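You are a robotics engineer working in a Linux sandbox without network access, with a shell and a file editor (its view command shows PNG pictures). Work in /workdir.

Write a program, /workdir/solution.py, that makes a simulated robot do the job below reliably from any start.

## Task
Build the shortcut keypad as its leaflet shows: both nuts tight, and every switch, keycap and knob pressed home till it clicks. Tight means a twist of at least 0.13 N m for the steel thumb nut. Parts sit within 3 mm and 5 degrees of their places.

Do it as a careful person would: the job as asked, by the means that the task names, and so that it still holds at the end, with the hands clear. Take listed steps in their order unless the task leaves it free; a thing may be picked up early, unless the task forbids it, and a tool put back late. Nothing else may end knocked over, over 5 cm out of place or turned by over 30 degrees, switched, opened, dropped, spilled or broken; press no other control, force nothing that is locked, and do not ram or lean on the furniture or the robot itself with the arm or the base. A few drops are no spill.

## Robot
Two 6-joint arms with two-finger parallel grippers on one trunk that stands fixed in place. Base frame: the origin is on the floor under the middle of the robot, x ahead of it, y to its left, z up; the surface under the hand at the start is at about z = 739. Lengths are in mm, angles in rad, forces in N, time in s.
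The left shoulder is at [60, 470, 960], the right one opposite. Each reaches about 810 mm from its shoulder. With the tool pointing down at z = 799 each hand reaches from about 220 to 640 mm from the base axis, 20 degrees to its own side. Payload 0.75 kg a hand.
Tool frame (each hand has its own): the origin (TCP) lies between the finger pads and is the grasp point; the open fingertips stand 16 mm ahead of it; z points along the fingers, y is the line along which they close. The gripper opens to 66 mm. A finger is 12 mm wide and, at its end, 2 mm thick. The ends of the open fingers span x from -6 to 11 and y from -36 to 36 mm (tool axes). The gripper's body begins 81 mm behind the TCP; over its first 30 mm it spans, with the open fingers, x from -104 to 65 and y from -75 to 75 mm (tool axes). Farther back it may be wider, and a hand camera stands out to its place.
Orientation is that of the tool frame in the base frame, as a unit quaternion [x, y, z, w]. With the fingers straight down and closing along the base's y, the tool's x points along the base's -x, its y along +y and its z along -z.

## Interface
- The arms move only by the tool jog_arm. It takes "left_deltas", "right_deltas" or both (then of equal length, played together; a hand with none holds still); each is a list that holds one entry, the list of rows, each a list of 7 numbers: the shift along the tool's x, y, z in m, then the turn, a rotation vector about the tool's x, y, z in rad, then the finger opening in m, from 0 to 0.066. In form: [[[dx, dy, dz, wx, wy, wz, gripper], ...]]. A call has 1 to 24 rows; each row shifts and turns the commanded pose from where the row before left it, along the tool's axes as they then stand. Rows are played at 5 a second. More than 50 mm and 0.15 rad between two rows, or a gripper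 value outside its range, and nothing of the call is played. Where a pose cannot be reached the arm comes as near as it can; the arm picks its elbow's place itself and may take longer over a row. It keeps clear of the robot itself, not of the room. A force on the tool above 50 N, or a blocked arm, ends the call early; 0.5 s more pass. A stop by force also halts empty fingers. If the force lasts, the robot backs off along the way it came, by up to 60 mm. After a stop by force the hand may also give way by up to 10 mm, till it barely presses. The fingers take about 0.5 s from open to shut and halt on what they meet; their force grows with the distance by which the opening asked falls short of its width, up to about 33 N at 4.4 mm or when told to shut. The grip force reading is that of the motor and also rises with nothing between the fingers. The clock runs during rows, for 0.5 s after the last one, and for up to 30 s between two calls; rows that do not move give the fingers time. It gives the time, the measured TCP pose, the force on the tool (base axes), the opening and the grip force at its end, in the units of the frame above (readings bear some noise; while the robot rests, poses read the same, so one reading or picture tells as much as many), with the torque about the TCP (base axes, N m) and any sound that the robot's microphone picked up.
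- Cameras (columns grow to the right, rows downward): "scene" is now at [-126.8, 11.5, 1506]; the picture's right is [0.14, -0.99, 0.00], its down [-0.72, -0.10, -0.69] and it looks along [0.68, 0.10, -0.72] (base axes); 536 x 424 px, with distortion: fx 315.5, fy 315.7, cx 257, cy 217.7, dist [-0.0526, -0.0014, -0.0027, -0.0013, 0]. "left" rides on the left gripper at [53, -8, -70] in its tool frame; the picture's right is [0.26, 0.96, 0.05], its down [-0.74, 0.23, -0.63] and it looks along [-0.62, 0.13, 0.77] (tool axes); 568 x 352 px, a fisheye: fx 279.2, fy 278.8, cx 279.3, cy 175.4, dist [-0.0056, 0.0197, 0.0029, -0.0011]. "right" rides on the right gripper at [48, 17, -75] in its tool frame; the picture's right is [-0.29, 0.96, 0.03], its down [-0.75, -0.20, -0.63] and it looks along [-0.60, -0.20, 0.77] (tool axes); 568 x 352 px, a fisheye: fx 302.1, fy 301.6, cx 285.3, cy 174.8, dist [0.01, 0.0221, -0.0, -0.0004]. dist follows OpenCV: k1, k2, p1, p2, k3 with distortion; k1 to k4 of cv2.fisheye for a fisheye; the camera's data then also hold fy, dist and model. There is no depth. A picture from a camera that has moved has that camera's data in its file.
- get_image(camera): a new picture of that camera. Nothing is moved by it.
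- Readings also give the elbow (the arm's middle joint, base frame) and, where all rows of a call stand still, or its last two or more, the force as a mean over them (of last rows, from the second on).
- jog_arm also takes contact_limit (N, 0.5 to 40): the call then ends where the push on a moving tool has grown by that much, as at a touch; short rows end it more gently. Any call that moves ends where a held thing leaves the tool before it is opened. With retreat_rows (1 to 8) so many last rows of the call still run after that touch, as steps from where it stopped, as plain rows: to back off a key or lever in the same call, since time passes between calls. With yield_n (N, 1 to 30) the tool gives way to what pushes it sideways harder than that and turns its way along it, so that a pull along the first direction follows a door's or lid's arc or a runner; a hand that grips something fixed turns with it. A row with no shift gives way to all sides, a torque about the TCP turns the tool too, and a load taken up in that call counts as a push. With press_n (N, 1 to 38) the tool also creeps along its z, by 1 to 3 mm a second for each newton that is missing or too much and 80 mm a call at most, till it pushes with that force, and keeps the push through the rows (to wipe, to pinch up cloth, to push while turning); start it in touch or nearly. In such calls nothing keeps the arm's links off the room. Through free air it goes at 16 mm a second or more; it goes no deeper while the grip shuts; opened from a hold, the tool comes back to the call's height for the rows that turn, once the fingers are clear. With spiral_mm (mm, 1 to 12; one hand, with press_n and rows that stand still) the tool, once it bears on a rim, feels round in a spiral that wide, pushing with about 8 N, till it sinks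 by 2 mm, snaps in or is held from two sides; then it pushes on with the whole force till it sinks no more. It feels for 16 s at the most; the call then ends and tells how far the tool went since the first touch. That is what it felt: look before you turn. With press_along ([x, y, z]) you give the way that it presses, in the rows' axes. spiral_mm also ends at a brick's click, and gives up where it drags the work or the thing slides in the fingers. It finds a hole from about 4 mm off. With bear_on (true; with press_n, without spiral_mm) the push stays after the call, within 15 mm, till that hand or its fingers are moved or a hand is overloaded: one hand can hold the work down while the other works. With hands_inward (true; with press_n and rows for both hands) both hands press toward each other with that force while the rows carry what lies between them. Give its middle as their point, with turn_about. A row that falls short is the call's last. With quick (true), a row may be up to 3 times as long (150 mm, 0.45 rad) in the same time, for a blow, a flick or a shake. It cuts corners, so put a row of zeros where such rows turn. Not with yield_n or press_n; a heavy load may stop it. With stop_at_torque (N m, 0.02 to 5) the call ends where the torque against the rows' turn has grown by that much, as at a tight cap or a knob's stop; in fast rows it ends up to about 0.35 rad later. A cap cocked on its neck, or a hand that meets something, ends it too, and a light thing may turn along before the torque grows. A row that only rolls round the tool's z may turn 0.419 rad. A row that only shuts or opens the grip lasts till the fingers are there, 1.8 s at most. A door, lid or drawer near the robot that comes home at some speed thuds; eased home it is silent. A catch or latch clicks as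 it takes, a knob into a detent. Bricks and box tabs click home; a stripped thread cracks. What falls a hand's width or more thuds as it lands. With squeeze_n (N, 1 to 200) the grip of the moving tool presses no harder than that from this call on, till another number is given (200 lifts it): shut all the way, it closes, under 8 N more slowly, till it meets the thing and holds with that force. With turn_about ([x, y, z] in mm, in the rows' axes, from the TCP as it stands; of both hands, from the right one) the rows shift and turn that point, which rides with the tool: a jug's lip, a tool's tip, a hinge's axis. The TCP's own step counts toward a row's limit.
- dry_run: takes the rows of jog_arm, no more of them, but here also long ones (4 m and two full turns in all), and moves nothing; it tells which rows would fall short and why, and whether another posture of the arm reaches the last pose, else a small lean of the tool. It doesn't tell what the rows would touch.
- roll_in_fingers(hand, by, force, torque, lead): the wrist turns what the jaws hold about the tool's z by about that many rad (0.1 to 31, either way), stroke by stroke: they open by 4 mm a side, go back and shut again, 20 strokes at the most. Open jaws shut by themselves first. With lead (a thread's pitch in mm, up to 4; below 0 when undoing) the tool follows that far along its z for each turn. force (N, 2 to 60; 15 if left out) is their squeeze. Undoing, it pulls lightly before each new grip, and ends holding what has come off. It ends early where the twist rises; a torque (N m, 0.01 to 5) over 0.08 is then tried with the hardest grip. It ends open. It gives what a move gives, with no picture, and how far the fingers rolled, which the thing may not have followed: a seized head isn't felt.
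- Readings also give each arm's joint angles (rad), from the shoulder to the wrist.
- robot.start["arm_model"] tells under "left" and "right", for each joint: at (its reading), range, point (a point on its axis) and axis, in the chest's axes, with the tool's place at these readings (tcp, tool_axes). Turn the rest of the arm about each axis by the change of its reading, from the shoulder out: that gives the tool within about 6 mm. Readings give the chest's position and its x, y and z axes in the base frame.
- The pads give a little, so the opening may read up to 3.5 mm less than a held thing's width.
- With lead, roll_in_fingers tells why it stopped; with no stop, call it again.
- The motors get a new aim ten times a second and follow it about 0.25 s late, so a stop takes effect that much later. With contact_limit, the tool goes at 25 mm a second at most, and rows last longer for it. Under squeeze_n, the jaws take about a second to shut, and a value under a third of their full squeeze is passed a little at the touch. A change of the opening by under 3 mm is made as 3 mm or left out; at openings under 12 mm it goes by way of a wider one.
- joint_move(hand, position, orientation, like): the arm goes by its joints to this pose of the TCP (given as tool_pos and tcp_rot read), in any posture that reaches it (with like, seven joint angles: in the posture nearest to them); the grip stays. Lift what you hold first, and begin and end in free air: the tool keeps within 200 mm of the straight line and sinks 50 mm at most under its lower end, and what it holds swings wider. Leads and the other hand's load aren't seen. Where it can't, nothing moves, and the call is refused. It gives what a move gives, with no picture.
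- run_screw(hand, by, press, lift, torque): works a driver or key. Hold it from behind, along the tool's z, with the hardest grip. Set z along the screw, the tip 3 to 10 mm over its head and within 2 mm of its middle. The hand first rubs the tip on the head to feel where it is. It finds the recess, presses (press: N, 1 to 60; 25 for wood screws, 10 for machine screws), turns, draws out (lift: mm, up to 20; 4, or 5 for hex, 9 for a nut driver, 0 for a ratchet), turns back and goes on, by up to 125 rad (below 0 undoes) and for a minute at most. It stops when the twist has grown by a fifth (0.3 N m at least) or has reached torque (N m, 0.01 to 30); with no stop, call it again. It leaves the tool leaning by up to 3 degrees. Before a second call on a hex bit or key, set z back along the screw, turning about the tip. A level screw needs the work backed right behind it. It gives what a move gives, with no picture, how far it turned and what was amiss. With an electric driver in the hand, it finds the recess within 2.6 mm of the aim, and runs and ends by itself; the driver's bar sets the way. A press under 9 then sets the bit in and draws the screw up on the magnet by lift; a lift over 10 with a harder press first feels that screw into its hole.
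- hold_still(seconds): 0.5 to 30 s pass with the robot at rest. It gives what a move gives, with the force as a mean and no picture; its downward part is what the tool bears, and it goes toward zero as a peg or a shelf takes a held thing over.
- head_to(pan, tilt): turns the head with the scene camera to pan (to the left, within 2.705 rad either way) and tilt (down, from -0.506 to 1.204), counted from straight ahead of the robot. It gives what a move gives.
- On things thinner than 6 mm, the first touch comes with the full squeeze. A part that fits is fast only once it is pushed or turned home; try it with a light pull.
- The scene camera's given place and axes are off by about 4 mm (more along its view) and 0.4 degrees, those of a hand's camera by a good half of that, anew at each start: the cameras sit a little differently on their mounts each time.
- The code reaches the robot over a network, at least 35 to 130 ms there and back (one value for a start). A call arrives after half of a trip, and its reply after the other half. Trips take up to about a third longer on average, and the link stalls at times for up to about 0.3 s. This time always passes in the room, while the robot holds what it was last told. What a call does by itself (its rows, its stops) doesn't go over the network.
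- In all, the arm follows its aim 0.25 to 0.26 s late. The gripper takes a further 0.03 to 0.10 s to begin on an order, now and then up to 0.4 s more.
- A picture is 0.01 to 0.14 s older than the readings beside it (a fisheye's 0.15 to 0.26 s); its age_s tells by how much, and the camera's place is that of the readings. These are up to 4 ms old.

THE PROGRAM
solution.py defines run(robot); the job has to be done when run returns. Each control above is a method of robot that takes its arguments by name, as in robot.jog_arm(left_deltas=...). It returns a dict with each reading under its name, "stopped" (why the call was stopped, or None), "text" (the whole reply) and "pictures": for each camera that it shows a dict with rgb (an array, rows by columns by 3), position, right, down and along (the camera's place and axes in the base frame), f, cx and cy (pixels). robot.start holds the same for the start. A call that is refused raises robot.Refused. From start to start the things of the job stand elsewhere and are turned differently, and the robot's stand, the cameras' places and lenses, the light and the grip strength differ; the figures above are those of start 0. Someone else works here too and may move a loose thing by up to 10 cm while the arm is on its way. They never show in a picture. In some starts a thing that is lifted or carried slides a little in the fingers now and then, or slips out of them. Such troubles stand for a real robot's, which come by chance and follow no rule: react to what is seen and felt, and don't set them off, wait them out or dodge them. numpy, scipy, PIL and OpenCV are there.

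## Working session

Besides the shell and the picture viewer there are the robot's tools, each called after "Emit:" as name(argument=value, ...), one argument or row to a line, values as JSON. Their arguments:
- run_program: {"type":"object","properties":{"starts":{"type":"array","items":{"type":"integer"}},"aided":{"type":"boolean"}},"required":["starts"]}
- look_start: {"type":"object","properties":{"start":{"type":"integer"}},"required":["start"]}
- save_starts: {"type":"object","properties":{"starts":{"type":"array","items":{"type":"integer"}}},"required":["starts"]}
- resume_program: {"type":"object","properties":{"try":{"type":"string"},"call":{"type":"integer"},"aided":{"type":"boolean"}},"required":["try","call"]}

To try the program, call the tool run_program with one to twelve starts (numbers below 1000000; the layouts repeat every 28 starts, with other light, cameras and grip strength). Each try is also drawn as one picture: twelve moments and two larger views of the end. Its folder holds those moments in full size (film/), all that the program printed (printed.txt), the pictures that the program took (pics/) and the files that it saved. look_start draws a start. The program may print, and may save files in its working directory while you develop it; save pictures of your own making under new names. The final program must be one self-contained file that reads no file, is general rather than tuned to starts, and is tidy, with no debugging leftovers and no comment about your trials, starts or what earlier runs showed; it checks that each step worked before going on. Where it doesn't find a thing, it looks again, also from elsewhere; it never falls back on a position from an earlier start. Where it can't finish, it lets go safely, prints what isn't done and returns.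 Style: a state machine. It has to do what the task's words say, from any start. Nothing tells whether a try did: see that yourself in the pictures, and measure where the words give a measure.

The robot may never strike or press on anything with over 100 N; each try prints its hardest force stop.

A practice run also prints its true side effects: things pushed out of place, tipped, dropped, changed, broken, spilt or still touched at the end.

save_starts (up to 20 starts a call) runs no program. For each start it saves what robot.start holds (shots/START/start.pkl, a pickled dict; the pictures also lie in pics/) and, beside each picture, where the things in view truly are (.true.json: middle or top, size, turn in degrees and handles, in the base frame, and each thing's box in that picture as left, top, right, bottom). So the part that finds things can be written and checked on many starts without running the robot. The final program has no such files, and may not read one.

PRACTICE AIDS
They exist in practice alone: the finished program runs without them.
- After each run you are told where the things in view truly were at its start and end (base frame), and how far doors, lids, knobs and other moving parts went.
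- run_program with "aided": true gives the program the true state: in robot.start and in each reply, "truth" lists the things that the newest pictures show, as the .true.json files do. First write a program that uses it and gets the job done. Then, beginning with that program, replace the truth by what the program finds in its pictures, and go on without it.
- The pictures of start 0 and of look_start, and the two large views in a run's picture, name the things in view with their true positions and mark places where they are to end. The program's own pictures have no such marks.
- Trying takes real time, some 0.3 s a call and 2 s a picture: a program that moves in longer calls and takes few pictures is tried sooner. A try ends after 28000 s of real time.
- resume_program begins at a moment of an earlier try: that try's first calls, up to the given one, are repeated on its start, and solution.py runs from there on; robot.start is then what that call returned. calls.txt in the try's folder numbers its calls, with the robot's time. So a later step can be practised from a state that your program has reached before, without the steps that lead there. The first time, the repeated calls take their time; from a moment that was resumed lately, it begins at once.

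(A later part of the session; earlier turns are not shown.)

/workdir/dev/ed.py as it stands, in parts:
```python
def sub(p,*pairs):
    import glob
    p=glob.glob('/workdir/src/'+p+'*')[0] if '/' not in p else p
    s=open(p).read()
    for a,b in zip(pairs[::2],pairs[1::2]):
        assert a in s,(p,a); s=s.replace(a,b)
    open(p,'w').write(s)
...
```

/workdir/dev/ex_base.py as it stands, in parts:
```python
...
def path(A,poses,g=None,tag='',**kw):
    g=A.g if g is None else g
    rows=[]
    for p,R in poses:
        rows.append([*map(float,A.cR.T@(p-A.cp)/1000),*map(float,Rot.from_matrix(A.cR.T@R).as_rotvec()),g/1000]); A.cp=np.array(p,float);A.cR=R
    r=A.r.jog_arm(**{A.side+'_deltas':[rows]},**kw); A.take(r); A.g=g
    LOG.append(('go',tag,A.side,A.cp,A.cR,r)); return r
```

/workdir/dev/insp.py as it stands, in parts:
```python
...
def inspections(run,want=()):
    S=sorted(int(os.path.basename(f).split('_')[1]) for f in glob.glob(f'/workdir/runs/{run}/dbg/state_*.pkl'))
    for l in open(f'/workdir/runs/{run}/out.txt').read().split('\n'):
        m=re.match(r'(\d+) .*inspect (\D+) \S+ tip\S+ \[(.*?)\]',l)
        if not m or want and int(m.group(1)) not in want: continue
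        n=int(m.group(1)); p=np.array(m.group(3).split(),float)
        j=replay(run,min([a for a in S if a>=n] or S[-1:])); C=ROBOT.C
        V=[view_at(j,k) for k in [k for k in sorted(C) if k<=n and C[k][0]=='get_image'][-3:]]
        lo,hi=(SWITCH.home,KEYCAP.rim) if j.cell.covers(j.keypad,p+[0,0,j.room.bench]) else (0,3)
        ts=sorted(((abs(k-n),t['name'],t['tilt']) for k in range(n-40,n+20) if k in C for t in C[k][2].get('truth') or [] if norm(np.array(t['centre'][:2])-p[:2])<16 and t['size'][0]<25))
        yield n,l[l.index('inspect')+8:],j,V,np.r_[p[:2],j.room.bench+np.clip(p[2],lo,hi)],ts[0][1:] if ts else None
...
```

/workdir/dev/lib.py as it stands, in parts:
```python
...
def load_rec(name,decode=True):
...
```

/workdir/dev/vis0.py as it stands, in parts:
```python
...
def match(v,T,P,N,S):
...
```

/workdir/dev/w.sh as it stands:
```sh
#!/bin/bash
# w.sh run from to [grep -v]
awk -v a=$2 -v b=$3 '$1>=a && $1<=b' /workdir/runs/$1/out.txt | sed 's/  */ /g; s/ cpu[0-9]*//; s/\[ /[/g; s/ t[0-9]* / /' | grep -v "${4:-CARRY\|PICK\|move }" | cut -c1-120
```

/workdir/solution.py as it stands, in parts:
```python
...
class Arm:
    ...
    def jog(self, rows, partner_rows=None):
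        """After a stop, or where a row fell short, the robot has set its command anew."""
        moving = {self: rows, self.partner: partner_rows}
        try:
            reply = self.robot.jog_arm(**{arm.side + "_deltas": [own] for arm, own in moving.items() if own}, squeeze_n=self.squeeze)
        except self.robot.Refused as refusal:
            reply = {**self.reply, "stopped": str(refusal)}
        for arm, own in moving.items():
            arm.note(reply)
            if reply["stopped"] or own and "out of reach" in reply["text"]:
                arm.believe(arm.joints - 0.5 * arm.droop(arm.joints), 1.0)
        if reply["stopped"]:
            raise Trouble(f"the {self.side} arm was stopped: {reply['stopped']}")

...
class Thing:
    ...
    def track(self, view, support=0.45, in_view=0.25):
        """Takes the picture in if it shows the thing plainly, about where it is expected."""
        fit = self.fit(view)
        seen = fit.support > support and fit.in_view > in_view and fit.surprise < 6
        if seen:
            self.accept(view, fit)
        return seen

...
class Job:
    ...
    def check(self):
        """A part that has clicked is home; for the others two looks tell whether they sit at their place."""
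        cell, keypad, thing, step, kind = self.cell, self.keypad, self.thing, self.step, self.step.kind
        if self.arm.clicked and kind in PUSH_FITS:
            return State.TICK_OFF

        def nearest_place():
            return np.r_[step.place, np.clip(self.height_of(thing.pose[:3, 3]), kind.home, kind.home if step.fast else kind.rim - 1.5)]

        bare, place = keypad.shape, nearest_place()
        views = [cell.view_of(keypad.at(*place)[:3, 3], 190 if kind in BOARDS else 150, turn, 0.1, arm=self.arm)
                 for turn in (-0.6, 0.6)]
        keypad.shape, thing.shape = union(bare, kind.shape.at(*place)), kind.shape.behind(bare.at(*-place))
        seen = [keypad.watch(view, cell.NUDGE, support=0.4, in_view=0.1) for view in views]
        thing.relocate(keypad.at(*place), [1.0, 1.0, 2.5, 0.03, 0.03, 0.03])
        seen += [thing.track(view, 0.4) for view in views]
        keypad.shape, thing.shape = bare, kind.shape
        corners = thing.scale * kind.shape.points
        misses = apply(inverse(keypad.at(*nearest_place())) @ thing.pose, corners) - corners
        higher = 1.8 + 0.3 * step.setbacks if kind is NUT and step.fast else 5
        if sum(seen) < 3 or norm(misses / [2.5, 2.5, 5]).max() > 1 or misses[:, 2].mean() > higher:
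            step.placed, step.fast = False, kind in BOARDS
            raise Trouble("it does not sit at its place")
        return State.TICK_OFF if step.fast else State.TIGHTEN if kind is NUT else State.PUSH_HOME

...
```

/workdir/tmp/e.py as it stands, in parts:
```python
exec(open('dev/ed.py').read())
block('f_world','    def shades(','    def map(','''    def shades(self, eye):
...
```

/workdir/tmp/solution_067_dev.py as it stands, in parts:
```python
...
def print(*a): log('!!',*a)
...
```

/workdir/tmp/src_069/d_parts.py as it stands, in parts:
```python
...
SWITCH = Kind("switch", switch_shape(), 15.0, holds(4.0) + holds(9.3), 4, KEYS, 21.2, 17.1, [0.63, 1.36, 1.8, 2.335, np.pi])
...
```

```bash
cd /workdir && bash dev/w.sh 069_start192 0 330 | grep 'fit\|parts' | cut -c1-110 | head -24; bash dev/w.sh 069_start192 885 1135 'fit\|move' | cut -c1-120 | grep -v 'CARRY\|FIND\|gap' | awk '/press/{p=$0;next} {if(p)print p; p=""; print}' | head -90
```

```text
94 parts 17 of 40 missing ['switch 6'] worst 0.89 scale 0.971
129 fit keypad s0.47 v0.47 m0.7 [0.1 0.3 0.4 -0. -0. 0.1]
137 fit keypad s0.43 v0.50 m10.1 [12. -10.7 3.7 -0.3 -0.4 -0.3]
137 fit keypad s0.39 v0.50 m4.9 [13.2 -10.8 4.2 0.1 0. -0.3]
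146 fit keypad s0.62 v0.91 m4.8 [13.9 -10.6 4.1 0. -0. -1.5]
157 fit keypad s0.25 v0.50 m6.3 [-5.8 7. -0.3 -0.1 0.1 0.5]
157 fit keypad s0.46 v0.49 m3.8 [-12. 8.1 -0.1 -0.1 0. 1.4]
165 fit keypad s0.37 v0.50 m8.3 [8.5 -8.4 1.2 -0.2 -0.3 -0.4]
165 fit keypad s0.42 v0.50 m3.2 [9. -8.6 0.9 -0. -0. -0.3]
191 fit keypad s0.68 v0.26 m4.5 [3.5 -2.9 0.6 -0. -0.1 -0.1]
208 fit keypad s0.47 v0.78 m2.0 [-0. -1.1 -0.5 -0. -0.1 -0.2]
208 fit board s0.67 v0.97 m2.5 [-2.4 -1.6 5. -0.5 -0.2 0.1]
239 fit board s0.62 v0.50 m2.5 [0.1 0.2 1. 0.8 0.5 -0.2]
247 fit keypad s0.60 v0.92 m2.6 [-3. 3. 1.4 0.1 0.1 0.7]
280 fit board s0.54 v0.31 m3.1 [0.1 0.6 1. 0.4 0.7 -0.1]
288 fit keypad s0.54 v0.79 m2.6 [-0.5 -1.4 0.4 -0. 0. 0.1]
309 fit keypad s0.62 v0.27 m4.6 [1.7 -3.2 0.2 -0.2 -0.1 -0.3]
311 fit keypad s0.68 v0.15 m2.7 [0.1 1.3 -0.1 0. -0. 0.4]
328 fit keypad s0.62 v0.79 m2.9 [-0.7 -1.4 0.9 -0. 0. -0.1]
885 at [0.2 0.5 18.7 -1. 7.6 -0.9] | blue key 373 22 z20 yaw89 tilt9
885 ROCK switch 1
887 PRESS switch 1
892 press 1.0 [-0.6 0.3 17.1 0.2 6. -1. ] [2.5, -2.8, 9.9]
895 CHECK switch 1
899 sits [-0.6 -1.1 22.8 0.5 0. 0. ] | blue key 372 22 z18 yaw90 tilt22
899 PUSH_HOME switch 1
912 press 1.0 [-0.7 -1.2 22.9 0.5 0. -0.1] [-2.5, 3.1, 11.5]
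913 !! switch 1: it did not click
913 RECOVER switch 1
920 CHECK switch 1
925 sits [-1.7 -1. 23.6 -0. -0.2 -0.1] | blue key 372 21 z18 yaw90 tilt21
925 !! switch 1: it does not sit at its place
925 RECOVER switch 1
939 inspect switch 0.64 tip0.0 [377.9 25.6 21.7] col1 0.95
945 inspect switch 0.66 tip0.0 [377.8 25.6 21.8] col1 0.89
945 PLAN right direct lean 0.30 at [377. 22. 765.] hind 0.00
945 PICK switch 1
960 unsettled [-1.53 -1.19 -3.29 0. ]
960 !! switch 1: the hand does not get down to it
960 RECOVER switch 1
973 inspect switch 0.65 tip0.0 [378. 25.5 21.9] col1 0.93
973 PLAN right direct lean -0.20 at [378. 15. 763.] hind 0.00
973 PICK switch 1
990 at [3.4 -0.5 50.9 35.8 -2.2 -176.2] | blue key 373 21 z43 yaw90 tilt22
993 at [-0.6 0.1 46. 0.1 0.2 -0.5] | blue key 372 22 z43 yaw-90 tilt3
995 at [-0.8 1.4 27. 0.4 0.3 0. ] | blue key 370 21 z25 yaw-90 tilt3
995 REGRIP switch 1
997 at [-3.1 -2.2 23. -0.5 0.9 0.4] | blue key 373 18 z22 yaw-89 tilt3
999 at [-3.5 -3.2 22.5 -0.8 1. 0.1] | blue key 374 18 z22 yaw-90 tilt2
1007 at [-2.4 -3.2 21. -0.3 0.5 -1.4] | blue key 373 18 z22 yaw-90 tilt0
1007 SEAT switch 1
1009 at [-1.1 -1. 20.5 -0.1 -0. -0.1] | blue key 371 19 z21 yaw-89 tilt3
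1012 at [0.6 0.1 19.5 0.8 -1.1 -0.1] | blue key 370 21 z20 yaw-89 tilt4
1015 at [0.6 0. 18.7 1.2 -1. -0.2] | blue key 368 20 z19 yaw-88 tilt3
1015 ROCK switch 1
1017 PRESS switch 1
1022 press 1.0 [-1.1 1.9 16.3 1.9 -0.8 -0.1] [-0.2, -0.4, 9.0]
1025 CHECK switch 1
1029 sits [0. 0.1 17.4 0.4 -0.1 0.1] | blue key 367 18 z18 yaw-88 tilt0
1029 PUSH_HOME switch 1
1037 press 14 [-5.3 3.3 17.5 0.1 0.6 179.3] [-0.7, 2.0, 15.6]
1038 >> heard: snap
1039 press 1.0 [-5.3 3.3 17.5 0.1 0.6 179.3] [-4.1, 6.9, 4.9]
1040 !! done switch 1 3
1046 inspect switch 0.76 tip0.0 [510.3 11.2 0.6] col2 0.50
1046 PLAN left direct lean -0.40 at [504. 13. 742.] hind 0.01
1046 PICK switch 2
1057 at [-134.6 -15.1 22.1 -1. -1.4 -18.4] | orange ke 504 14 z23 yaw-16 tilt1
1059 at [-1. -1.7 46.9 0.2 -0.1 -0.1] | orange ke 369 -4 z48 yaw2 tilt1
1061 at [0.2 1. 29.7 -0.3 -0. -0.3] | orange ke 368 -6 z31 yaw2 tilt1
1061 REGRIP switch 2
1063 at [-3.6 4.3 22. 0.8 1.1 -0. ] | orange ke 371 -9 z24 yaw2 tilt3
1070 at [-2.8 4. 21. -1.2 -1.3 1.1] | orange ke 371 -6 z22 yaw2 tilt9
1070 SEAT switch 2
1072 at [-2. 0.9 20.5 -2.5 -1.2 -0. ] | orange ke 370 -3 z21 yaw1 tilt9
1074 at [0.7 -0.6 18.8 -2.8 -1.7 0.1] | orange ke 368 -2 z20 yaw1 tilt10
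1074 ROCK switch 2
1076 PRESS switch 2
1081 press 1.0 [0.9 -0.9 17.8 -2.5 -1.2 -0.4] [2.9, -5.1, 5.4]
1084 CHECK switch 2
1088 sits [0.6 -0.5 15.7 0.3 -0.4 0.4] | orange ke 380 -5 z23 yaw67 tilt101
1088 PUSH_HOME switch 2
1104 press 1.0 [-2.3 -5. 15.7 0.6 -0.1 91.1] [2.0, 4.8, 11.5]
1105 !! switch 2: it did not click
1105 RECOVER switch 2
1111 CHECK switch 2
1115 sits [0.1 -0.2 18.2 -0.7 0. -0.2] | orange ke 381 -6 z23 yaw68 tilt101
1115 PUSH_HOME switch 2
1131 press 1.0 [0.5 0.1 18.1 -0.5 -0.5 89.9] [-5.2, -9.1, 5.6]
1132 !! switch 2: it did not click
1132 RECOVER switch 2
```

```bash
cd /workdir && cat src/f_things.py && cat > /tmp/a.py <<'E'
import sys,re; sys.path.insert(0,'dev')
from lib import *
for run in sorted(os.listdir('runs')):
    if run[:3] not in ('069',): continue
    L=open(f'runs/{run}/out.txt').read().split('\n'); want={}
    for l in L:
        m=re.match(r'(\d+) t\d+ CHECK (.*) cpu',l)
        if m: c=(int(m[1]),m[2])
        if ' sits ' in l and int(l.split()[0])>c[0] and c[1].split()[0] in ('switch','keycap','knob') and 'plate' not in c[1]: want[int(l.split()[0])]=(c[1],re.sub(' +',' ',l[l.index('sits'):]))
    if not want: continue
    S={}
    for n,kw,r in load_rec(run,False):
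        if n=='fit' and kw['n'] in want and kw['name']=='part': S.setdefault(kw['n'],[]).append(round(float(kw['s']),2))
    for n in want: print(run[9:],n,*want[n],S.get(n))
E
python /tmp/a.py
```

```text
# ---------------------------------------------------------------- things

class Thing:
    """A rigid thing whose pose is estimated: in the base frame or, while a hand holds it, in that tool's frame."""

    MODEL_ERROR = np.array([0.08, 0.08, 0.2, 0.002, 0.002, 0.001])

    def __init__(self, shape, frame, estimate, doubt, holder=None, of_kit=True):
        self.shape, self.frame, self.estimate, self.holder, self.of_kit = shape, frame, estimate, holder, of_kit
        self.block = estimate.add(self, doubt)
        self.lead, self.last_seen = 0.0, None

    def correct(self, change):
        self.frame = self.frame @ small_pose(change)

    @property
    def pose(self):
        return self.holder.tool @ self.frame if self.holder else self.frame

    @property
    def scale(self):
        return self.estimate.scale if self.of_kit else 1.0

    def at(self, x, y, z=0.0):
        """The pose of a point of the shape."""
        return self.pose @ pose(position=np.array([x, y, z]) * self.scale)

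    def relocate(self, frame, doubt, holder=None):
        self.frame, self.holder, self.last_seen = frame, holder, None
        self.estimate.loosen(self.block, doubt, 0.0)

    def loosen(self, doubt):
        self.estimate.loosen(self.block, doubt)

    def in_camera(self, view):
        """The pose in the camera's frame, in the units of the shape."""
        return resized(inverse(view.arm.mount if self.holder else view.camera) @ self.frame, 1 / self.scale)

    def sensitivity(self, view):
        """How that pose changes with the estimate."""
        arm, estimate, seen = view.arm, self.estimate, self.in_camera(view)
        turn, place = seen[:3, :3].T, seen[:3, 3]
        by_camera = -np.block([[turn / self.scale, turn @ np.cross(place, np.eye(3))], [np.zeros((3, 3)), turn]])
        jacobian = np.zeros((6, len(estimate.covariance)))
        jacobian[:, self.block] = np.diag([1 / self.scale] * 3 + [1] * 3)
        jacobian[:3, estimate.block[0]] = -turn @ place * self.of_kit
        jacobian[:, arm.block[arm.MOUNT]] = by_camera
        if not self.holder:
            tool, motion = arm.true_forward(view.joints)
            camera = tool @ arm.mount
            motion[:3] += np.cross(motion[3:].T, camera[:3, 3] - tool[:3, 3]).T
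            by_joints = by_camera @ np.kron(np.eye(2), camera[:3, :3].T) @ motion
            jacobian[:, arm.block[:18]] = np.hstack([by_joints, by_joints * arm.levers(view.joints), by_joints])
        return jacobian

    def fit(self, view):
        """Looks for the thing as far round its expected place as the doubt about it goes."""
        expected = self.in_camera(view)
        prior, eye = self.estimate.spread(self.sensitivity(view)) + np.diag(self.MODEL_ERROR ** 2), inverse(expected)[:3, 3]
        doubt, distance, extent = np.sqrt(np.diag(prior)), norm(eye), norm(self.shape.points[:, :2]).max()
        blur = (1.5 if extent < 20 else 0.5) * distance / view.lens["f"]        # it alters a thing's size
        prior[:3, :3] += np.outer(eye, eye) * (blur / extent) ** 2
        cell, starts = max(distance / view.lens["f"], extent / 140, doubt[0] / 18), [expected]
        if view.share_shown(expected, self.shape.points) > min(0.2, norm(doubt[:3]) / 50):
            yaws = spaced(min(3 * doubt[5], 0.8), 2.5 * cell / extent)
            sizes = 1 + spaced(min(2 * doubt[2] / distance, 0.15), 4 * cell / extent)
            starts.append(search(view, self.shape, expected, min(2 + 3 * norm(doubt[:3]), 130), cell, yaws, sizes)[1])
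        reaches = (9, 6, 4, 3, 2, 2) if doubt[3:5].max() > 0.015 else (4, 3, 2, 2)
        fit = max((Fit(view, self.shape, start, expected, prior, reaches) for start in starts), key=lambda fit: fit.support)
        fit.prior, fit.surprise = prior, np.sqrt(fit.change @ np.linalg.solve(prior, fit.change))
        return fit

    def accept(self, view, fit):
        self.estimate.update(self.sensitivity(view), lambda: pose_vector(inverse(self.in_camera(view)) @ fit.pose),
                             fit.prior, fit.covariance)
        self.last_seen = fit.pose, fit.support

    def track(self, view, support=0.45, in_view=0.25):
        """Takes the picture in if it shows the thing plainly, about where it is expected."""
        fit = self.fit(view)
        seen = fit.support > support and fit.in_view > in_view and fit.surprise < 6
        if seen:
            self.accept(view, fit)
        return seen

    def watch(self, view, doubt, **limits):
        """Tracks a thing that may have shifted by about this doubt or, failing that, by several times more."""
        for factor in (1, 7):
            self.loosen(factor * np.asarray(doubt))
            if self.track(view, **limits):
                return True
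        return False

    def watch_for_slip(self, view, doubt):
        """A held part is measured anew only if it has plainly moved, as the edges behind it can mislead."""
        seen, support = self.last_seen
        unmoved = Fit(view, self.shape, seen, seen, np.diag(self.MODEL_ERROR ** 2) / 100, (2,)).support
        if unmoved < 0.45 * support:
            self.watch(view, doubt, support=max(0.4, 2 * unmoved), in_view=0.15)

    def seek(self, view, guesses, doubt):
        """Tracks a thing afresh, from the likeliest of these poses."""
        def merit(guess):
            self.relocate(guess, doubt)
            fit = self.fit(view)
            return fit.support * min(fit.in_view, 0.5)

        self.relocate(max(guesses, key=merit), doubt)
        return self.track(view, 0.48, 0.4)

    def turn_round(self):
        self.frame, self.lead = self.frame @ pose(rot_z(np.pi)), -self.lead
        self.estimate.loosen(self.block[[0, 1, 3, 4]], 0.0, -1.0)

    def face_likelier_way(self, view):
        """Adds up, picture by picture, by how much the thing matches better than it would after a half turn."""
        for _ in range(2):
            fit = self.fit(view)
            self.lead += fit.support * fit.in_view
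            self.turn_round()
        if self.lead < 0:
            self.turn_round()


170 842 switch 1 sits [ 0.3 0.2 18.4 1.1 -0.9 0.4] | pink key 463 69 z18 yaw0 tilt0 [0.64, 0.53]
170 901 switch 2 sits [ 0. 0.3 18.2 0.3 0.1 0.1] | orange ke 463 46 z18 yaw-1 tilt0 [0.71, 0.57]
170 1051 switch 5 sits [ 0.2 0.3 17.7 0.4 0.3 0. ] | green key 462 -23 z18 yaw-90 tilt0 [0.74, 0.68]
170 1118 switch 6 sits [ 0.1 0.2 17.8 0.8 -0.1 0.4] | blue key 462 -46 z18 yaw0 tilt0 [0.8, 0.73]
170 1182 switch 7 sits [ 0. -0.3 18.3 -0.5 0.1 0.4] | white key 462 -69 z18 yaw-89 tilt0 [0.74, 0.71]
170 1612 knob 1 sits [ 0.1 0. 29.2 -0.3 0.4 -0. ] None [0.78, 0.67]
170 1681 knob 2 sits [ 0.3 -0.2 30. -0.3 0.1 0.3] None [0.76, 0.76]
171 705 switch 1 sits [-0.1 0.2 19.3 -0.7 -0.2 0.4] | blue key 489 -82 z18 yaw12 tilt0 [0.62, 0.72]
171 794 switch 2 sits [ 0.1 -0.2 18.3 -0.6 0. 0.2] | orange ke 483 -61 z18 yaw-168 tilt0 [0.59, 0.64]
171 858 switch 3 sits [ 0.2 -0. 17.9 0. 0.1 0.1] | yellow ke 474 -40 z18 yaw-170 tilt0 [0.63, 0.6]
171 973 switch 5 sits [ 0.1 -0.1 18.5 -0. 0.4 0.3] | pink key 470 6 z18 yaw-171 tilt0 [0.65, 0.7]
171 1037 switch 6 sits [-0.1 -0.3 18.1 -0.2 -0.4 0.4] | red key s 467 29 z18 yaw-81 tilt0 [0.54, 0.65]
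171 1194 keycap 2 sits [-0.6 2.3 34. -0.6 1.8 -0.2] | orange ke 477 -61 z32 yaw98 tilt0 [0.5, 0.41]
171 1436 knob 1 sits [ 0.2 -0. 29.6 0.8 -0.6 0. ] None [0.69, 0.71]
171 1484 knob 2 sits [ 0.1 -0.3 28.1 0.2 1.2 0.1] None [0.71, 0.64]
172 683 switch 1 sits [ 0.4 0.1 17.9 0.8 -0.1 0.2] | blue key 407 40 z19 yaw178 tilt0 [0.69, 0.79]
172 1028 switch 6 sits [ 0.3 0.7 17.8 0.4 0.2 1.4] | red key s 399 -74 z20 yaw88 tilt2 [0.72, 0.5]
172 1055 switch 6 sits [-0.2 0.1 18.6 0. -0.6 -0.5] | red key s 399 -74 z20 yaw88 tilt2 [0.56, 0.72]
173 865 switch 4 sits [ 0. 0.1 18.2 -0.9 -0.1 -0.1] | red key s 415 7 z19 yaw-92 tilt0 [0.73, 0.67]
173 971 switch 6 sits [-0.2 0.4 17.7 -0.3 0.6 0.7] | pink key 409 -40 z19 yaw86 tilt0 [0.68, 0.71]
173 1167 keycap 2 sits [ 0.1 -0.3 32.4 -1.1 -0.3 -0.3] | orange ke 416 56 z33 yaw86 tilt0 [0.6, 0.65]
173 1217 keycap 3 sits [-0.2 -0.2 32.5 -0.2 -0.2 0.7] | yellow ke 414 32 z33 yaw-94 tilt0 [0.57, 0.64]
173 1267 keycap 4 sits [ 0.2 0.1 31.3 -0.1 0.3 -0.7] | red keyca 413 8 z33 yaw176 tilt0 [0.6, 0.58]
173 1429 knob 1 sits [-0.1 -0.4 28.3 -0. 0.3 0.2] None [0.73, 0.6]
175 932 switch 7 sits [-0.3 -0.6 18.7 -0.5 -0.5 -0.2] | white key 437 -82 z17 yaw-68 tilt0 [0.66, 0.68]
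175 1237 knob 1 sits [-0.2 0.2 29. 0.6 0.2 -0. ] None [0.65, 0.61]
177 539 switch 1 sits [-0.3 -0.3 17.5 0.1 -0.6 0.2] | blue key 473 -32 z18 yaw-1 tilt0 [0.77, 0.75]
177 997 keycap 1 sits [-0.3 0.2 32.6 -0.2 0.5 -0.1] | blue keyc 469 -34 z31 yaw179 tilt0 [0.62, 0.61]
177 1144 keycap 4 sits [-0. -0.5 31.6 0.7 -1.5 -0.1] | green key 468 34 z31 yaw-1 tilt0 [0.61, 0.58]
177 1221 keycap 5 sits [ 0.1 0. 33.2 0.7 -1.1 0.3] | green key 468 34 z30 yaw-1 tilt0 [0.6, 0.59]
179 927 switch 4 sits [-0.1 0.1 18.2 -0. -0.8 0.3] | green key 469 -66 z19 yaw-173 tilt0 [0.7, 0.67]
179 993 switch 5 sits [-0.4 -0.6 17.3 -0.4 -0.3 1.1] | pink key 468 -43 z19 yaw-83 tilt0 [0.7, 0.69]
179 1060 switch 6 sits [-0.3 -0. 18.6 -0.5 0.9 -0.3] | red key s 466 -20 z19 yaw7 tilt0 [0.72, 0.79]
181 745 switch 3 sits [-0.3 0.3 17.9 -1.4 1.1 -0.6] | yellow ke 367 -20 z18 yaw2 tilt0 [0.59, 0.56]
181 819 switch 4 sits [ 0.2 0.1 18.4 0.9 -0.5 0.2] | red key s 366 -44 z18 yaw-177 tilt0 [0.63, 0.8]
181 886 switch 5 sits [ 0.2 -0.1 18.1 -0.1 -0.6 0.5] | blue key 371 -71 z18 yaw3 tilt0 [0.73, 0.74]
181 989 switch 7 sits [ 0.1 0.1 18.3 0.4 -0.7 -0.7] | white key 374 -122 z18 yaw-87 tilt0 [0.7, 0.75]
181 1123 keycap 3 sits [ 0.1 0. 31.5 -0.1 -1.7 1.3] | yellow ke 366 -28 z33 yaw6 tilt0 [0.67, 0.56]
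181 1237 keycap 5 sits [ 0.4 -0.3 32.6 -0.5 -1.7 -0.3] | red keyca 368 -52 z32 yaw-86 tilt0 [0.54, 0.66]
181 1283 keycap 6 sits [ 0.4 -0.1 32.5 0.9 -2. -0.7] None [0.4, 0.57]
185 688 switch 4 sits [-0. -0.1 18.9 -0.2 0.4 -0.2] | green key 416 92 z20 yaw73 tilt0 [0.58, 0.56]
185 838 switch 7 sits [-0. -0.4 18.4 -0. -0.4 -0.2] | white key 392 26 z20 yaw162 tilt0 [0.67, 0.69]
191 807 switch 4 sits [ 0. 0. 18.2 -0.4 -0.4 -0.2] | green key 419 32 z18 yaw175 tilt0 [0.59, 0.68]
192 899 switch 1 sits [-0.6 -1.1 22.8 0.5 0. 0. ] | blue key 372 22 z18 yaw90 tilt22 [0.47, 0.4]
192 925 switch 1 sits [-1.7 -1. 23.6 -0. -0.2 -0.1] | blue key 372 21 z18 yaw90 tilt21 [0.42, 0.42]
192 1029 switch 1 sits [ 0. 0.1 17.4 0.4 -0.1 0.1] | blue key 367 18 z18 yaw-88 tilt0 [0.63, 0.8]
192 1088 switch 2 sits [ 0.6 -0.5 15.7 0.3 -0.4 0.4] | orange ke 380 -5 z23 yaw67 tilt101 [0.5, 0.37]
192 1115 switch 2 sits [ 0.1 -0.2 18.2 -0.7 0. -0.2] | orange ke 381 -6 z23 yaw68 tilt101 [0.42, 0.46]
192 1329 switch 3 sits [ 0.2 0.1 17.5 0.1 -0. 0.3] | yellow ke 368 -23 z18 yaw-87 tilt0 [0.61, 0.58]
192 1395 switch 4 sits [ 0. -0.1 17.9 -0.2 -0.4 -0.4] | pink key 368 -47 z18 yaw-178 tilt0 [0.57, 0.71]
192 1460 switch 5 sits [-0. -0. 18.2 -0. 0.7 0.2] | red key s 369 -70 z18 yaw2 tilt0 [0.79, 0.69]
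192 1526 switch 6 sits [ 0.4 0.4 17.6 0.5 0.3 0.5] | green key 368 -92 z18 yaw2 tilt0 [0.72, 0.69]
192 1589 switch 7 sits [ 0.1 0.1 17.9 -0.6 0.2 -0.9] | white key 369 -115 z18 yaw-178 tilt0 [0.7, 0.77]
192 2031 knob 1 sits [ 0. 0. 29.5 0. -0.4 -0.3] | black kno 392 -15 z28 yaw-106 tilt0 [0.67, 0.76]
192 2079 knob 2 sits [ 0.4 -0.2 30.1 -0.7 0.4 -0. ] | black kno 392 -88 z28 yaw98 tilt0 [0.68, 0.7]
208 706 switch 1 sits [-0. 0.2 18.3 1. 0.1 -0.4] | green key 399 80 z17 yaw-92 tilt0 [0.76, 0.55]
208 942 switch 2 sits [ 0.4 0.3 18.1 0.9 -0.3 0.8] | orange ke 399 58 z17 yaw179 tilt0 [0.68, 0.49]
208 1001 switch 3 sits [ 0.2 0.1 17.9 0.3 -0.3 0.4] | yellow ke 398 35 z17 yaw-1 tilt0 [0.66, 0.58]
208 1098 switch 5 sits [ 0.1 0.4 17.6 -0.2 -0. -0. ] | blue key 398 -9 z17 yaw-1 tilt0 [0.7, 0.64]
208 1210 switch 7 sits [-0.3 -0.3 18.9 0.1 0.6 -1.1] | white key 397 -54 z17 yaw-1 tilt0 [0.72, 0.67]
208 1547 knob 1 sits [ 0.3 0. 28.8 1.4 -0.7 0. ] | black kno 427 47 z27 yaw155 tilt0 [0.69, 0.61]
```

```bash
cd /workdir && for f in runs/05[5-9]*/out.txt runs/06[0-7]*/out.txt; do awk -v f=$f '/CHECK switch [0-9]/{c=1;s="";k=0} c&&/fit part/{s=s" "$5;k++} c&&/sits/{if(k==2){x=$0; sub(/.*\|/,"",x); print substr(f,6,13),$1,s,x};c=0}' $f; done | head -30; sed -n 22,133p src/a_geometry.py; sed -n 1,150p src/b_arm.py; cat src/e_vision2.py
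```

```text
059_start124/ 1250  s0.50 s0.44  yellow ke 388 58 z16 yaw93 tilt20
067_start129/ 670  s0.44 s0.46  blue key  409 118 z19 yaw74 tilt23
067_start129/ 696  s0.45 s0.47  blue key  408 117 z19 yaw72 tilt22
067_start129/ 1294  s0.43 s0.41  red key s 399 97 z19 yaw163 tilt16
    return cv2.Rodrigues(np.asarray(vector, float))[0]


def rot_z(angle):
    return rot([0.0, 0.0, angle])


def rotvec(matrix):
    axis = 0.5 * np.array([matrix[2, 1] - matrix[1, 2], matrix[0, 2] - matrix[2, 0], matrix[1, 0] - matrix[0, 1]])
    sine, cosine = norm(axis), 0.5 * (np.trace(matrix[:3, :3]) - 1)
    if cosine < -0.99:
        return Rotation.from_matrix(matrix[:3, :3]).as_rotvec()
    return axis * (np.arctan2(sine, cosine) / sine if sine > 1e-12 else 1.0)


def pose(rotation=None, position=(0, 0, 0)):
    result = np.eye(4)
    if rotation is not None:
        result[:3, :3] = rotation
    result[:3, 3] = position
    return result


def small_pose(six):
    return pose(rot(six[3:]), six[:3])


def pose_vector(frame):
    return np.r_[frame[:3, 3], rotvec(frame)]


def inverse(frame):
    return pose(frame[:3, :3].T, -frame[:3, :3].T @ frame[:3, 3])


def apply(frame, points):
    return np.asarray(points, float) @ frame[:3, :3].T + frame[:3, 3]


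def shifted(frame, shift):
    return pose(frame[:3, :3], frame[:3, 3] + shift)


def raised(frame, height):
    return shifted(frame, UP * height)


def resized(frame, factor):
    return pose(frame[:3, :3], frame[:3, 3] * factor)


def turned(frame, count):
    """The pose and its equals after each of so many parts of a full turn about its z."""
    return [frame @ pose(rot_z(2 * np.pi * i / count)) for i in range(count)]


def norm(vectors):
    return np.linalg.norm(vectors, axis=-1)


def unit(vectors):
    return vectors / np.maximum(norm(vectors), 1e-12)[..., None]


def wrap(angle, period=2 * np.pi):
    return (angle + period / 2) % period - period / 2


def heading(vector):
    return np.arctan2(vector[1], vector[0])


def yaw_of(frame):
    return heading(frame[:3, 0])


def tilt_of(frame):
    return np.arccos(np.clip(frame[2, 2], -1, 1))


def level(position, yaw):
    return pose(rot_z(yaw), position)


def hand(yaw, lean=0.0):
    """The tool's rotation when its camera faces along yaw and its fingers lean that way from straight down."""
    return rot_z(yaw) @ rot([0.0, -lean, 0.0]) @ TOOL_DOWN


def placed(rotation, own_point, point):
    """The pose with this rotation that puts a point of its own on the given one."""
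    return pose(rotation, point - rotation @ np.asarray(own_point, float))


def swing_between(first, second):
    return unit(np.cross(first, second)) * np.arccos(np.clip(first @ second, -1, 1))


def spaced(limit, step):
    return np.arange(-round(limit / step), round(limit / step) + 1) * step


def cheapest(options):
    """The option whose first entry, its cost, is least."""
    return min(options, key=lambda option: option[0])


def derivative(function, steps):
    """The value of a function of a change, at no change, and its Jacobian there."""
    value = function(np.zeros(len(steps)))
    return value, np.stack([(function(step) - value) / step.sum() for step in np.diag(steps)], -1)

# ---------------------------------------------------------------- estimation

class Estimate:
    """One Kalman filter for the parts' scale, the arms' errors and the things' poses."""

    def __init__(self):
        self.covariance = np.zeros((0, 0))
        self.owners = []
        self.scale = 0.97
        self.block = self.add(self, [0.04])

    def add(self, owner, sigmas):
        self.covariance = block_diag(self.covariance, np.diag(np.square(sigmas)))
        self.owners.append(owner)
        return np.arange(len(self.covariance) - len(sigmas), len(self.covariance))

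    def correct(self, change):
        self.scale *= 1 + change[0]

    def loosen(self, block, sigmas, kept=1.0):
        """Keeps only a share of what ties these values to the rest, and adds doubt to them."""
        self.covariance[block] *= kept
        self.covariance[:, block] *= kept
        self.covariance[block, block] += np.square(sigmas)

    def spread(self, jacobian):
        return jacobian @ self.covariance @ jacobian.T

    def update(self, jacobian, missing, before, after):
        """Brings a function of the state to a measured value, as its covariance shrinks from before to after."""
        gain = np.linalg.solve(before, jacobian @ self.covariance).T
        self.covariance -= gain @ (before - after) @ gain.T
        self.covariance = (self.covariance + self.covariance.T) / 2
        for _ in range(2):
            change = gain @ missing()
            for owner in self.owners:
                owner.correct(change[owner.block])


# ---------------------------------------------------------------- arms

JOINTS = [0, 1, 3, 4, 5, 6]
UPPER_ARM, FOREARM = 305.9, 300.0
WRIST = 200.0          # from the wrist's centre to the TCP
REACH = 594.0          # from the shoulder to the wrist's centre, with the elbow still bent
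LOWEST_ELBOW = 53.0    # over the shoulder, near the end of that joint
ROLL = 2.5             # how far the last joint is turned either way
WIDE = 66.0
FIRM, LIGHT = 200, 2   # the fingers' squeeze; a firm one shoots a small part off if it slips
PINCH = np.array([3.8, 0.0, 15.7])     # midway between the fingertips, in the tool's frame


class Trouble(Exception):
    """A step did not work out; the state machine decides how to go on."""


class Chain:
    """The kinematics of one arm."""

    def __init__(self, model, chest):
        self.zero = np.array(model["at"])[JOINTS]
        self.limits = (np.array(model["range"])[JOINTS] + [0.005, -0.005]).T
        self.points = np.array(model["point"])[JOINTS] + chest
        self.axes = unit(np.array(model["axis"])[JOINTS])
        self.tool = pose(Rotation.from_matrix(np.array(model["tool_axes"]).T).as_matrix(), model["tcp"] + chest)
        self.shoulder = self.points[1]
        self.sign = np.sign(self.shoulder[1])
        self.reach = REACH

    def forward(self, joints):
        """The tool's pose and its Jacobian."""
        turn, shift = np.eye(3), np.zeros(3)
        axes, points = np.empty((6, 3)), np.empty((6, 3))
        for i in range(6):
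            axes[i], points[i] = turn @ self.axes[i], turn @ self.points[i] + shift
            turn = turn @ rot(self.axes[i] * (joints[i] - self.zero[i]))
            shift = points[i] - turn @ self.points[i]
        tool = pose(turn, shift) @ self.tool
        return tool, np.vstack([np.cross(axes, tool[:3, 3] - points).T, axes.T])

    def solve(self, target, joints):
        """The joint angles for a pose, starting from the given ones."""
        weights = np.array([1, 1, 1, WRIST, WRIST, WRIST])
        for _ in range(40):
            tool, jacobian = self.forward(joints)
            error = weights * np.r_[target[:3, 3] - tool[:3, 3], rotvec(target[:3, :3] @ tool[:3, :3].T)]
            if np.abs(error).max() < 0.01:
                break
            jacobian = jacobian * weights[:, None]
            step = np.linalg.solve(jacobian.T @ jacobian + 4 * np.eye(6), jacobian.T @ error)
            joints = joints + step * min(1.0, 0.4 / np.abs(step).max())
        return joints

    def to_wrist(self, tool):
        return tool[:3, 3] - WRIST * tool[:3, 2] - self.shoulder

    def unfold(self, tool):
        """A pose's swing from straight down, the bearing of its wrist, and its yaw counted from that bearing."""
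        swing, bearing = swing_between(-UP, tool[:3, 2]), heading(self.to_wrist(tool))
        return swing, bearing, wrap(heading(-rot(-swing) @ tool[:3, 0]) - bearing)

    def between(self, start, end, step, ease=False):
        """Poses along the straight line, turning the way round that the wrist allows."""
        ends = []
        for tool in (start, end):
            swing, bearing, roll = self.unfold(tool)
            ends.append(np.r_[tool[:3, 3], swing, bearing + roll])
        change = ends[1] - ends[0]
        length, left, stride = max(norm(change[:3]), 250 * norm(change[3:]), 1e-6), [0.0], 1.5 if ease else step
        while left[-1] + 1.2 * min(stride, step) < length:
            left.append(left[-1] + min(stride, step))
            stride *= 2.4
        return [pose(rot(at[3:6]) @ hand(at[6]), at[:3]) for at in ends[1] - np.outer(left[::-1], change / length)]

    def pulled_in(self, tool):
        """The pose, shifted level toward the shoulder if it is too far out."""
        wrist = self.to_wrist(tool)
        excess = norm(wrist[:2]) - np.sqrt((self.reach + 3) ** 2 - wrist[2] ** 2)
        return shifted(tool, -unit(wrist * [1, 1, 0]) * max(excess, 0))

    def strain(self, tool):
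        """How awkward a pose is for the arm: 0 at ease, infinite out of reach."""
        wrist = self.to_wrist(tool)
        length, bearing = norm(wrist), heading(wrist)
        if length > self.reach or norm(wrist[:2]) < 150 or abs(bearing) > 1.7:
            return np.inf
        dip = np.arccos((FOREARM ** 2 + length ** 2 - UPPER_ARM ** 2) / (2 * FOREARM * length)) - np.arcsin(wrist[2] / length)
        elbow = wrist[2] + FOREARM * np.sin(dip) - LOWEST_ELBOW
        on_forearm = (rot_z(bearing) @ rot([0, dip, 0])).T @ tool[:3, :3]
        twist, roll = heading(-on_forearm[:0:-1, 2]), heading(-on_forearm[0])
        if not 0.35 < np.arccos(on_forearm[0, 2]) < 2.05 or abs(twist) > 1.4 or abs(roll) > 2.8 or elbow < 0:
            return np.inf
        return (max(0.0, length + 45 - self.reach) / 60) ** 2 + 0.02 * abs(roll) + max(0.0, 0.4 - elbow / 30)


class Arm:
    """One arm, steered by its true pose. Its joints stick, so the command has to lead them by their slack."""

    SLACK = np.array([2.6, 5.1, 4.2, 1.3, 3.1, 2.4]) * 1e-3
    DROOP = np.array([0.0, 27.6, 9.7, 75.0, 41.0, 0.0]) * 1e-3
    STIFFNESS = np.array([43, 265, 380, 110, 170, 40]) * 1e3       # N mm a radian
    TRIMMING = [1, 3, 4, 5]        # the joints that make small corrections
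    FOLDING = np.array([0, -0.5, 1, 0, -0.5, 0])       # how they go with the elbow when the wrist comes nearer
    OFFSET, SAG, DRIFT, MOUNT = np.arange(24).reshape(4, 6)
    DOUBT = np.r_[np.array([20, 20, 20, 50, 35, 45, 0, 10, 6, 45, 22, 0, 0.6, 0.6, 0.8, 1.5, 1.2, 1.2]) * 1e-3,
                  2.0, 2.0, 3.0, 0.004, 0.004, 0.004]

    def __init__(self, robot, side, estimate):
        self.robot, self.side, self.estimate = robot, side, estimate
        self.chain = Chain(robot.start["arm_model"][side], np.round(robot.start["chest position"]))
# ---------------------------------------------------------------- the first look, with the head's camera

BENCH = 739.0      # about the height of the bench


def purpleness(colours):
    return np.clip((colours[..., ::2].min(-1) - colours[..., 1]) / (colours.max(-1) + 5) * 6 - 0.3, 0, 1)


def find_boards(picture):
    """Rough poses of the circuit board, the base and the plate; the first two may be off by a half turn."""
    view, poses = View(picture), []
    (red, _, blue), brightness, purple = np.moveaxis(view.image, -1, 0), view.image.max(-1) + 5, purpleness(view.image)
    wood = np.median(view.flatten(inverse(view.camera) @ pose(position=[420, 0, BENCH]), (15, 30), 10)[0], (0, 1))
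    grey = np.clip(np.minimum(3.6 - 4 * brightness / wood.max(), 1.5 - 2.5 * np.abs(red - blue) / np.ptp(wood)), 0, 1)
    pitted = np.clip(3.6 - 4 * brightness / cv2.morphologyEx(brightness, cv2.MORPH_CLOSE, np.ones((1, 9))), 0, 1)
    for likeness, shape, height, turn in ((purple, mark(oblong(224, 58.1, 0), 4), 10, np.pi),
                                          (grey, mark(oblong(233, 67, 9), 4), 0, np.pi),
                                          (pitted, plate_holes(), 12, 2 * np.pi)):
        view.image = np.dstack([40 * likeness] * 3)
        guess = inverse(view.camera) @ pose(position=[440, 0, BENCH + height])
        _, seen = search(view, shape, guess, (220, 400), 3.2, np.arange(0, turn, 0.045), (0.93, 0.98))
        view.cover(apply(seen, shape.points), 3)
        poses.append(scaled_to_height(view.camera, seen, BENCH + height)[0])
    return poses


def scaled_to_height(camera, seen, height):
    """The pose and size that look like the seen one, with the origin at that height."""
    size = (height - camera[2, 3]) / (camera[2, :3] @ seen[:3, 3])
    return camera @ resized(seen, size), size


def find_leaflet(picture, bench, width=440):
    """The pose and width of the leaflet, which leans back behind the work."""
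    view, shape = View(picture), leaflet_shape(width)
    guesses = [level([600, 0, bench], yaw - np.pi / 2) @ pose(rot([LEAFLET_SLOPE, 0, 0])) for yaw in spaced(0.36, 0.06)]
    _, seen = max((search(view, shape, inverse(view.camera) @ guess, (300, 140), 6, [0], 1 + spaced(0.2, 0.025))
                       for guess in guesses), key=lambda found: found[0])
    fit = Fit(view, shape, seen, seen, np.diag(np.square([10, 10, 30, 0.01, 0.04, 0.03])))
    frame, size = scaled_to_height(view.camera, fit.pose, bench)
    return frame, width * size
```

```bash
cd /workdir && python - <<'E'
exec(open('dev/ed.py').read())
sub('h_job','''        seen += [thing.track(view, 0.4) for view in views]
''','''        support = max(0.4, (0.53 - 0.01 * step.setbacks) * (kind is SWITCH))       # an empty hole has a switch's outline
        seen += [thing.track(view, support) for view in views]
''')
sub('b_arm','reply = {**self.reply, "stopped": str(refusal)}','reply = {**self.reply, "stopped": str(refusal), "heard": None}')
import sys; sys.path.insert(0,'dev')
from lib import *
import collections
c=collections.Counter()
for run in ('069_start192','069_start173','067_start120','067_start142','069_start171'):
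    for n,kw,r in load_rec(run,False):
        if isinstance(r,dict) and (r.get('heard') or 'heard' in r.get('text','')): c[n,str(r.get('heard'))]+=1
print(c)
E
sed -n 1,60p src/d_parts.py | grep -n '#\|"""'; grep -n '#\|"""' src/c_shapes.py; cat src/*.py > solution.py; python -m pyflakes solution.py; awk 'length>135' solution.py | wc -l; python - <<'E'
import ast,re,collections
s=open('/workdir/solution.py').read(); t=ast.parse(s)
names=[n.name for n in ast.walk(t) if isinstance(n,(ast.FunctionDef,ast.ClassDef))]+[n.id for n in ast.walk(t) if isinstance(n,ast.Name) and isinstance(n.ctx,ast.Store)]+[n.attr for n in ast.walk(t) if isinstance(n,ast.Attribute) and isinstance(n.ctx,ast.Store)]
used={n.id for n in ast.walk(t) if isinstance(n,ast.Name) and isinstance(n.ctx,ast.Load)}|{n.attr for n in ast.walk(t) if isinstance(n,ast.Attribute) and isinstance(n.ctx,ast.Load)}
print([n for n in dict.fromkeys(names) if n not in used and n.upper() not in used]); print(re.findall(r'.*(?:truth|open\(|pickle|import ).*',s))
E
```

```text
Counter({('jog_arm', 'snap'): 66, ('jog_arm', 'pop'): 2})
1:# ---------------------------------------------------------------- the kit, at its nominal size
53:    """A way for a part to rest: its pose over the level frame under it, and how it can be held then."""
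1:# ---------------------------------------------------------------- shapes
4:    """Points along a thing's edges, with the two faces that meet there, and the convex solids that can hide them."""
18:        """For each solid: whether the line from each point to the eye passes through it, and by which face and where it leaves."""
43:        """The points and tangents of the outlines and creases that show from there."""
64:    """The convex solid over outlines that are stacked from the bottom up."""
78:    """The rim of a hole or of a print on a top face."""
3
['__init__', '__str__', '_']
['import enum', 'import itertools', 'import re', 'import cv2', 'import numpy as np', 'from scipy.linalg import block_diag', 'from scipy.optimize import differential_evolution, linear_sum_assignment', 'from scipy.spatial.transform import Rotation', '        spots = [spot for spot in spots if self.is_open(spot)]', '    def is_open(self, spot):']
python3.13: No module named pyflakes
```

```bash
cd /workdir && awk 'length>135' solution.py | cut -c1-60; rm -rf tmp/src_070; cp -r src tmp/src_070; rm -rf runs/067_*/rec.pkl runs/067_*/dbg runs/067_*/pics; python -c "import solution"; md5sum solution.py
```

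```text
                route = [pose(rot(swing_between((tool @ boar
        return picture, dict(zip([self.keypad] + [self.board
               resized(hold, scale) @ placed(hand(skew, lean
91c55dc5713957bf2f2ce400b8d025aa  solution.py
```

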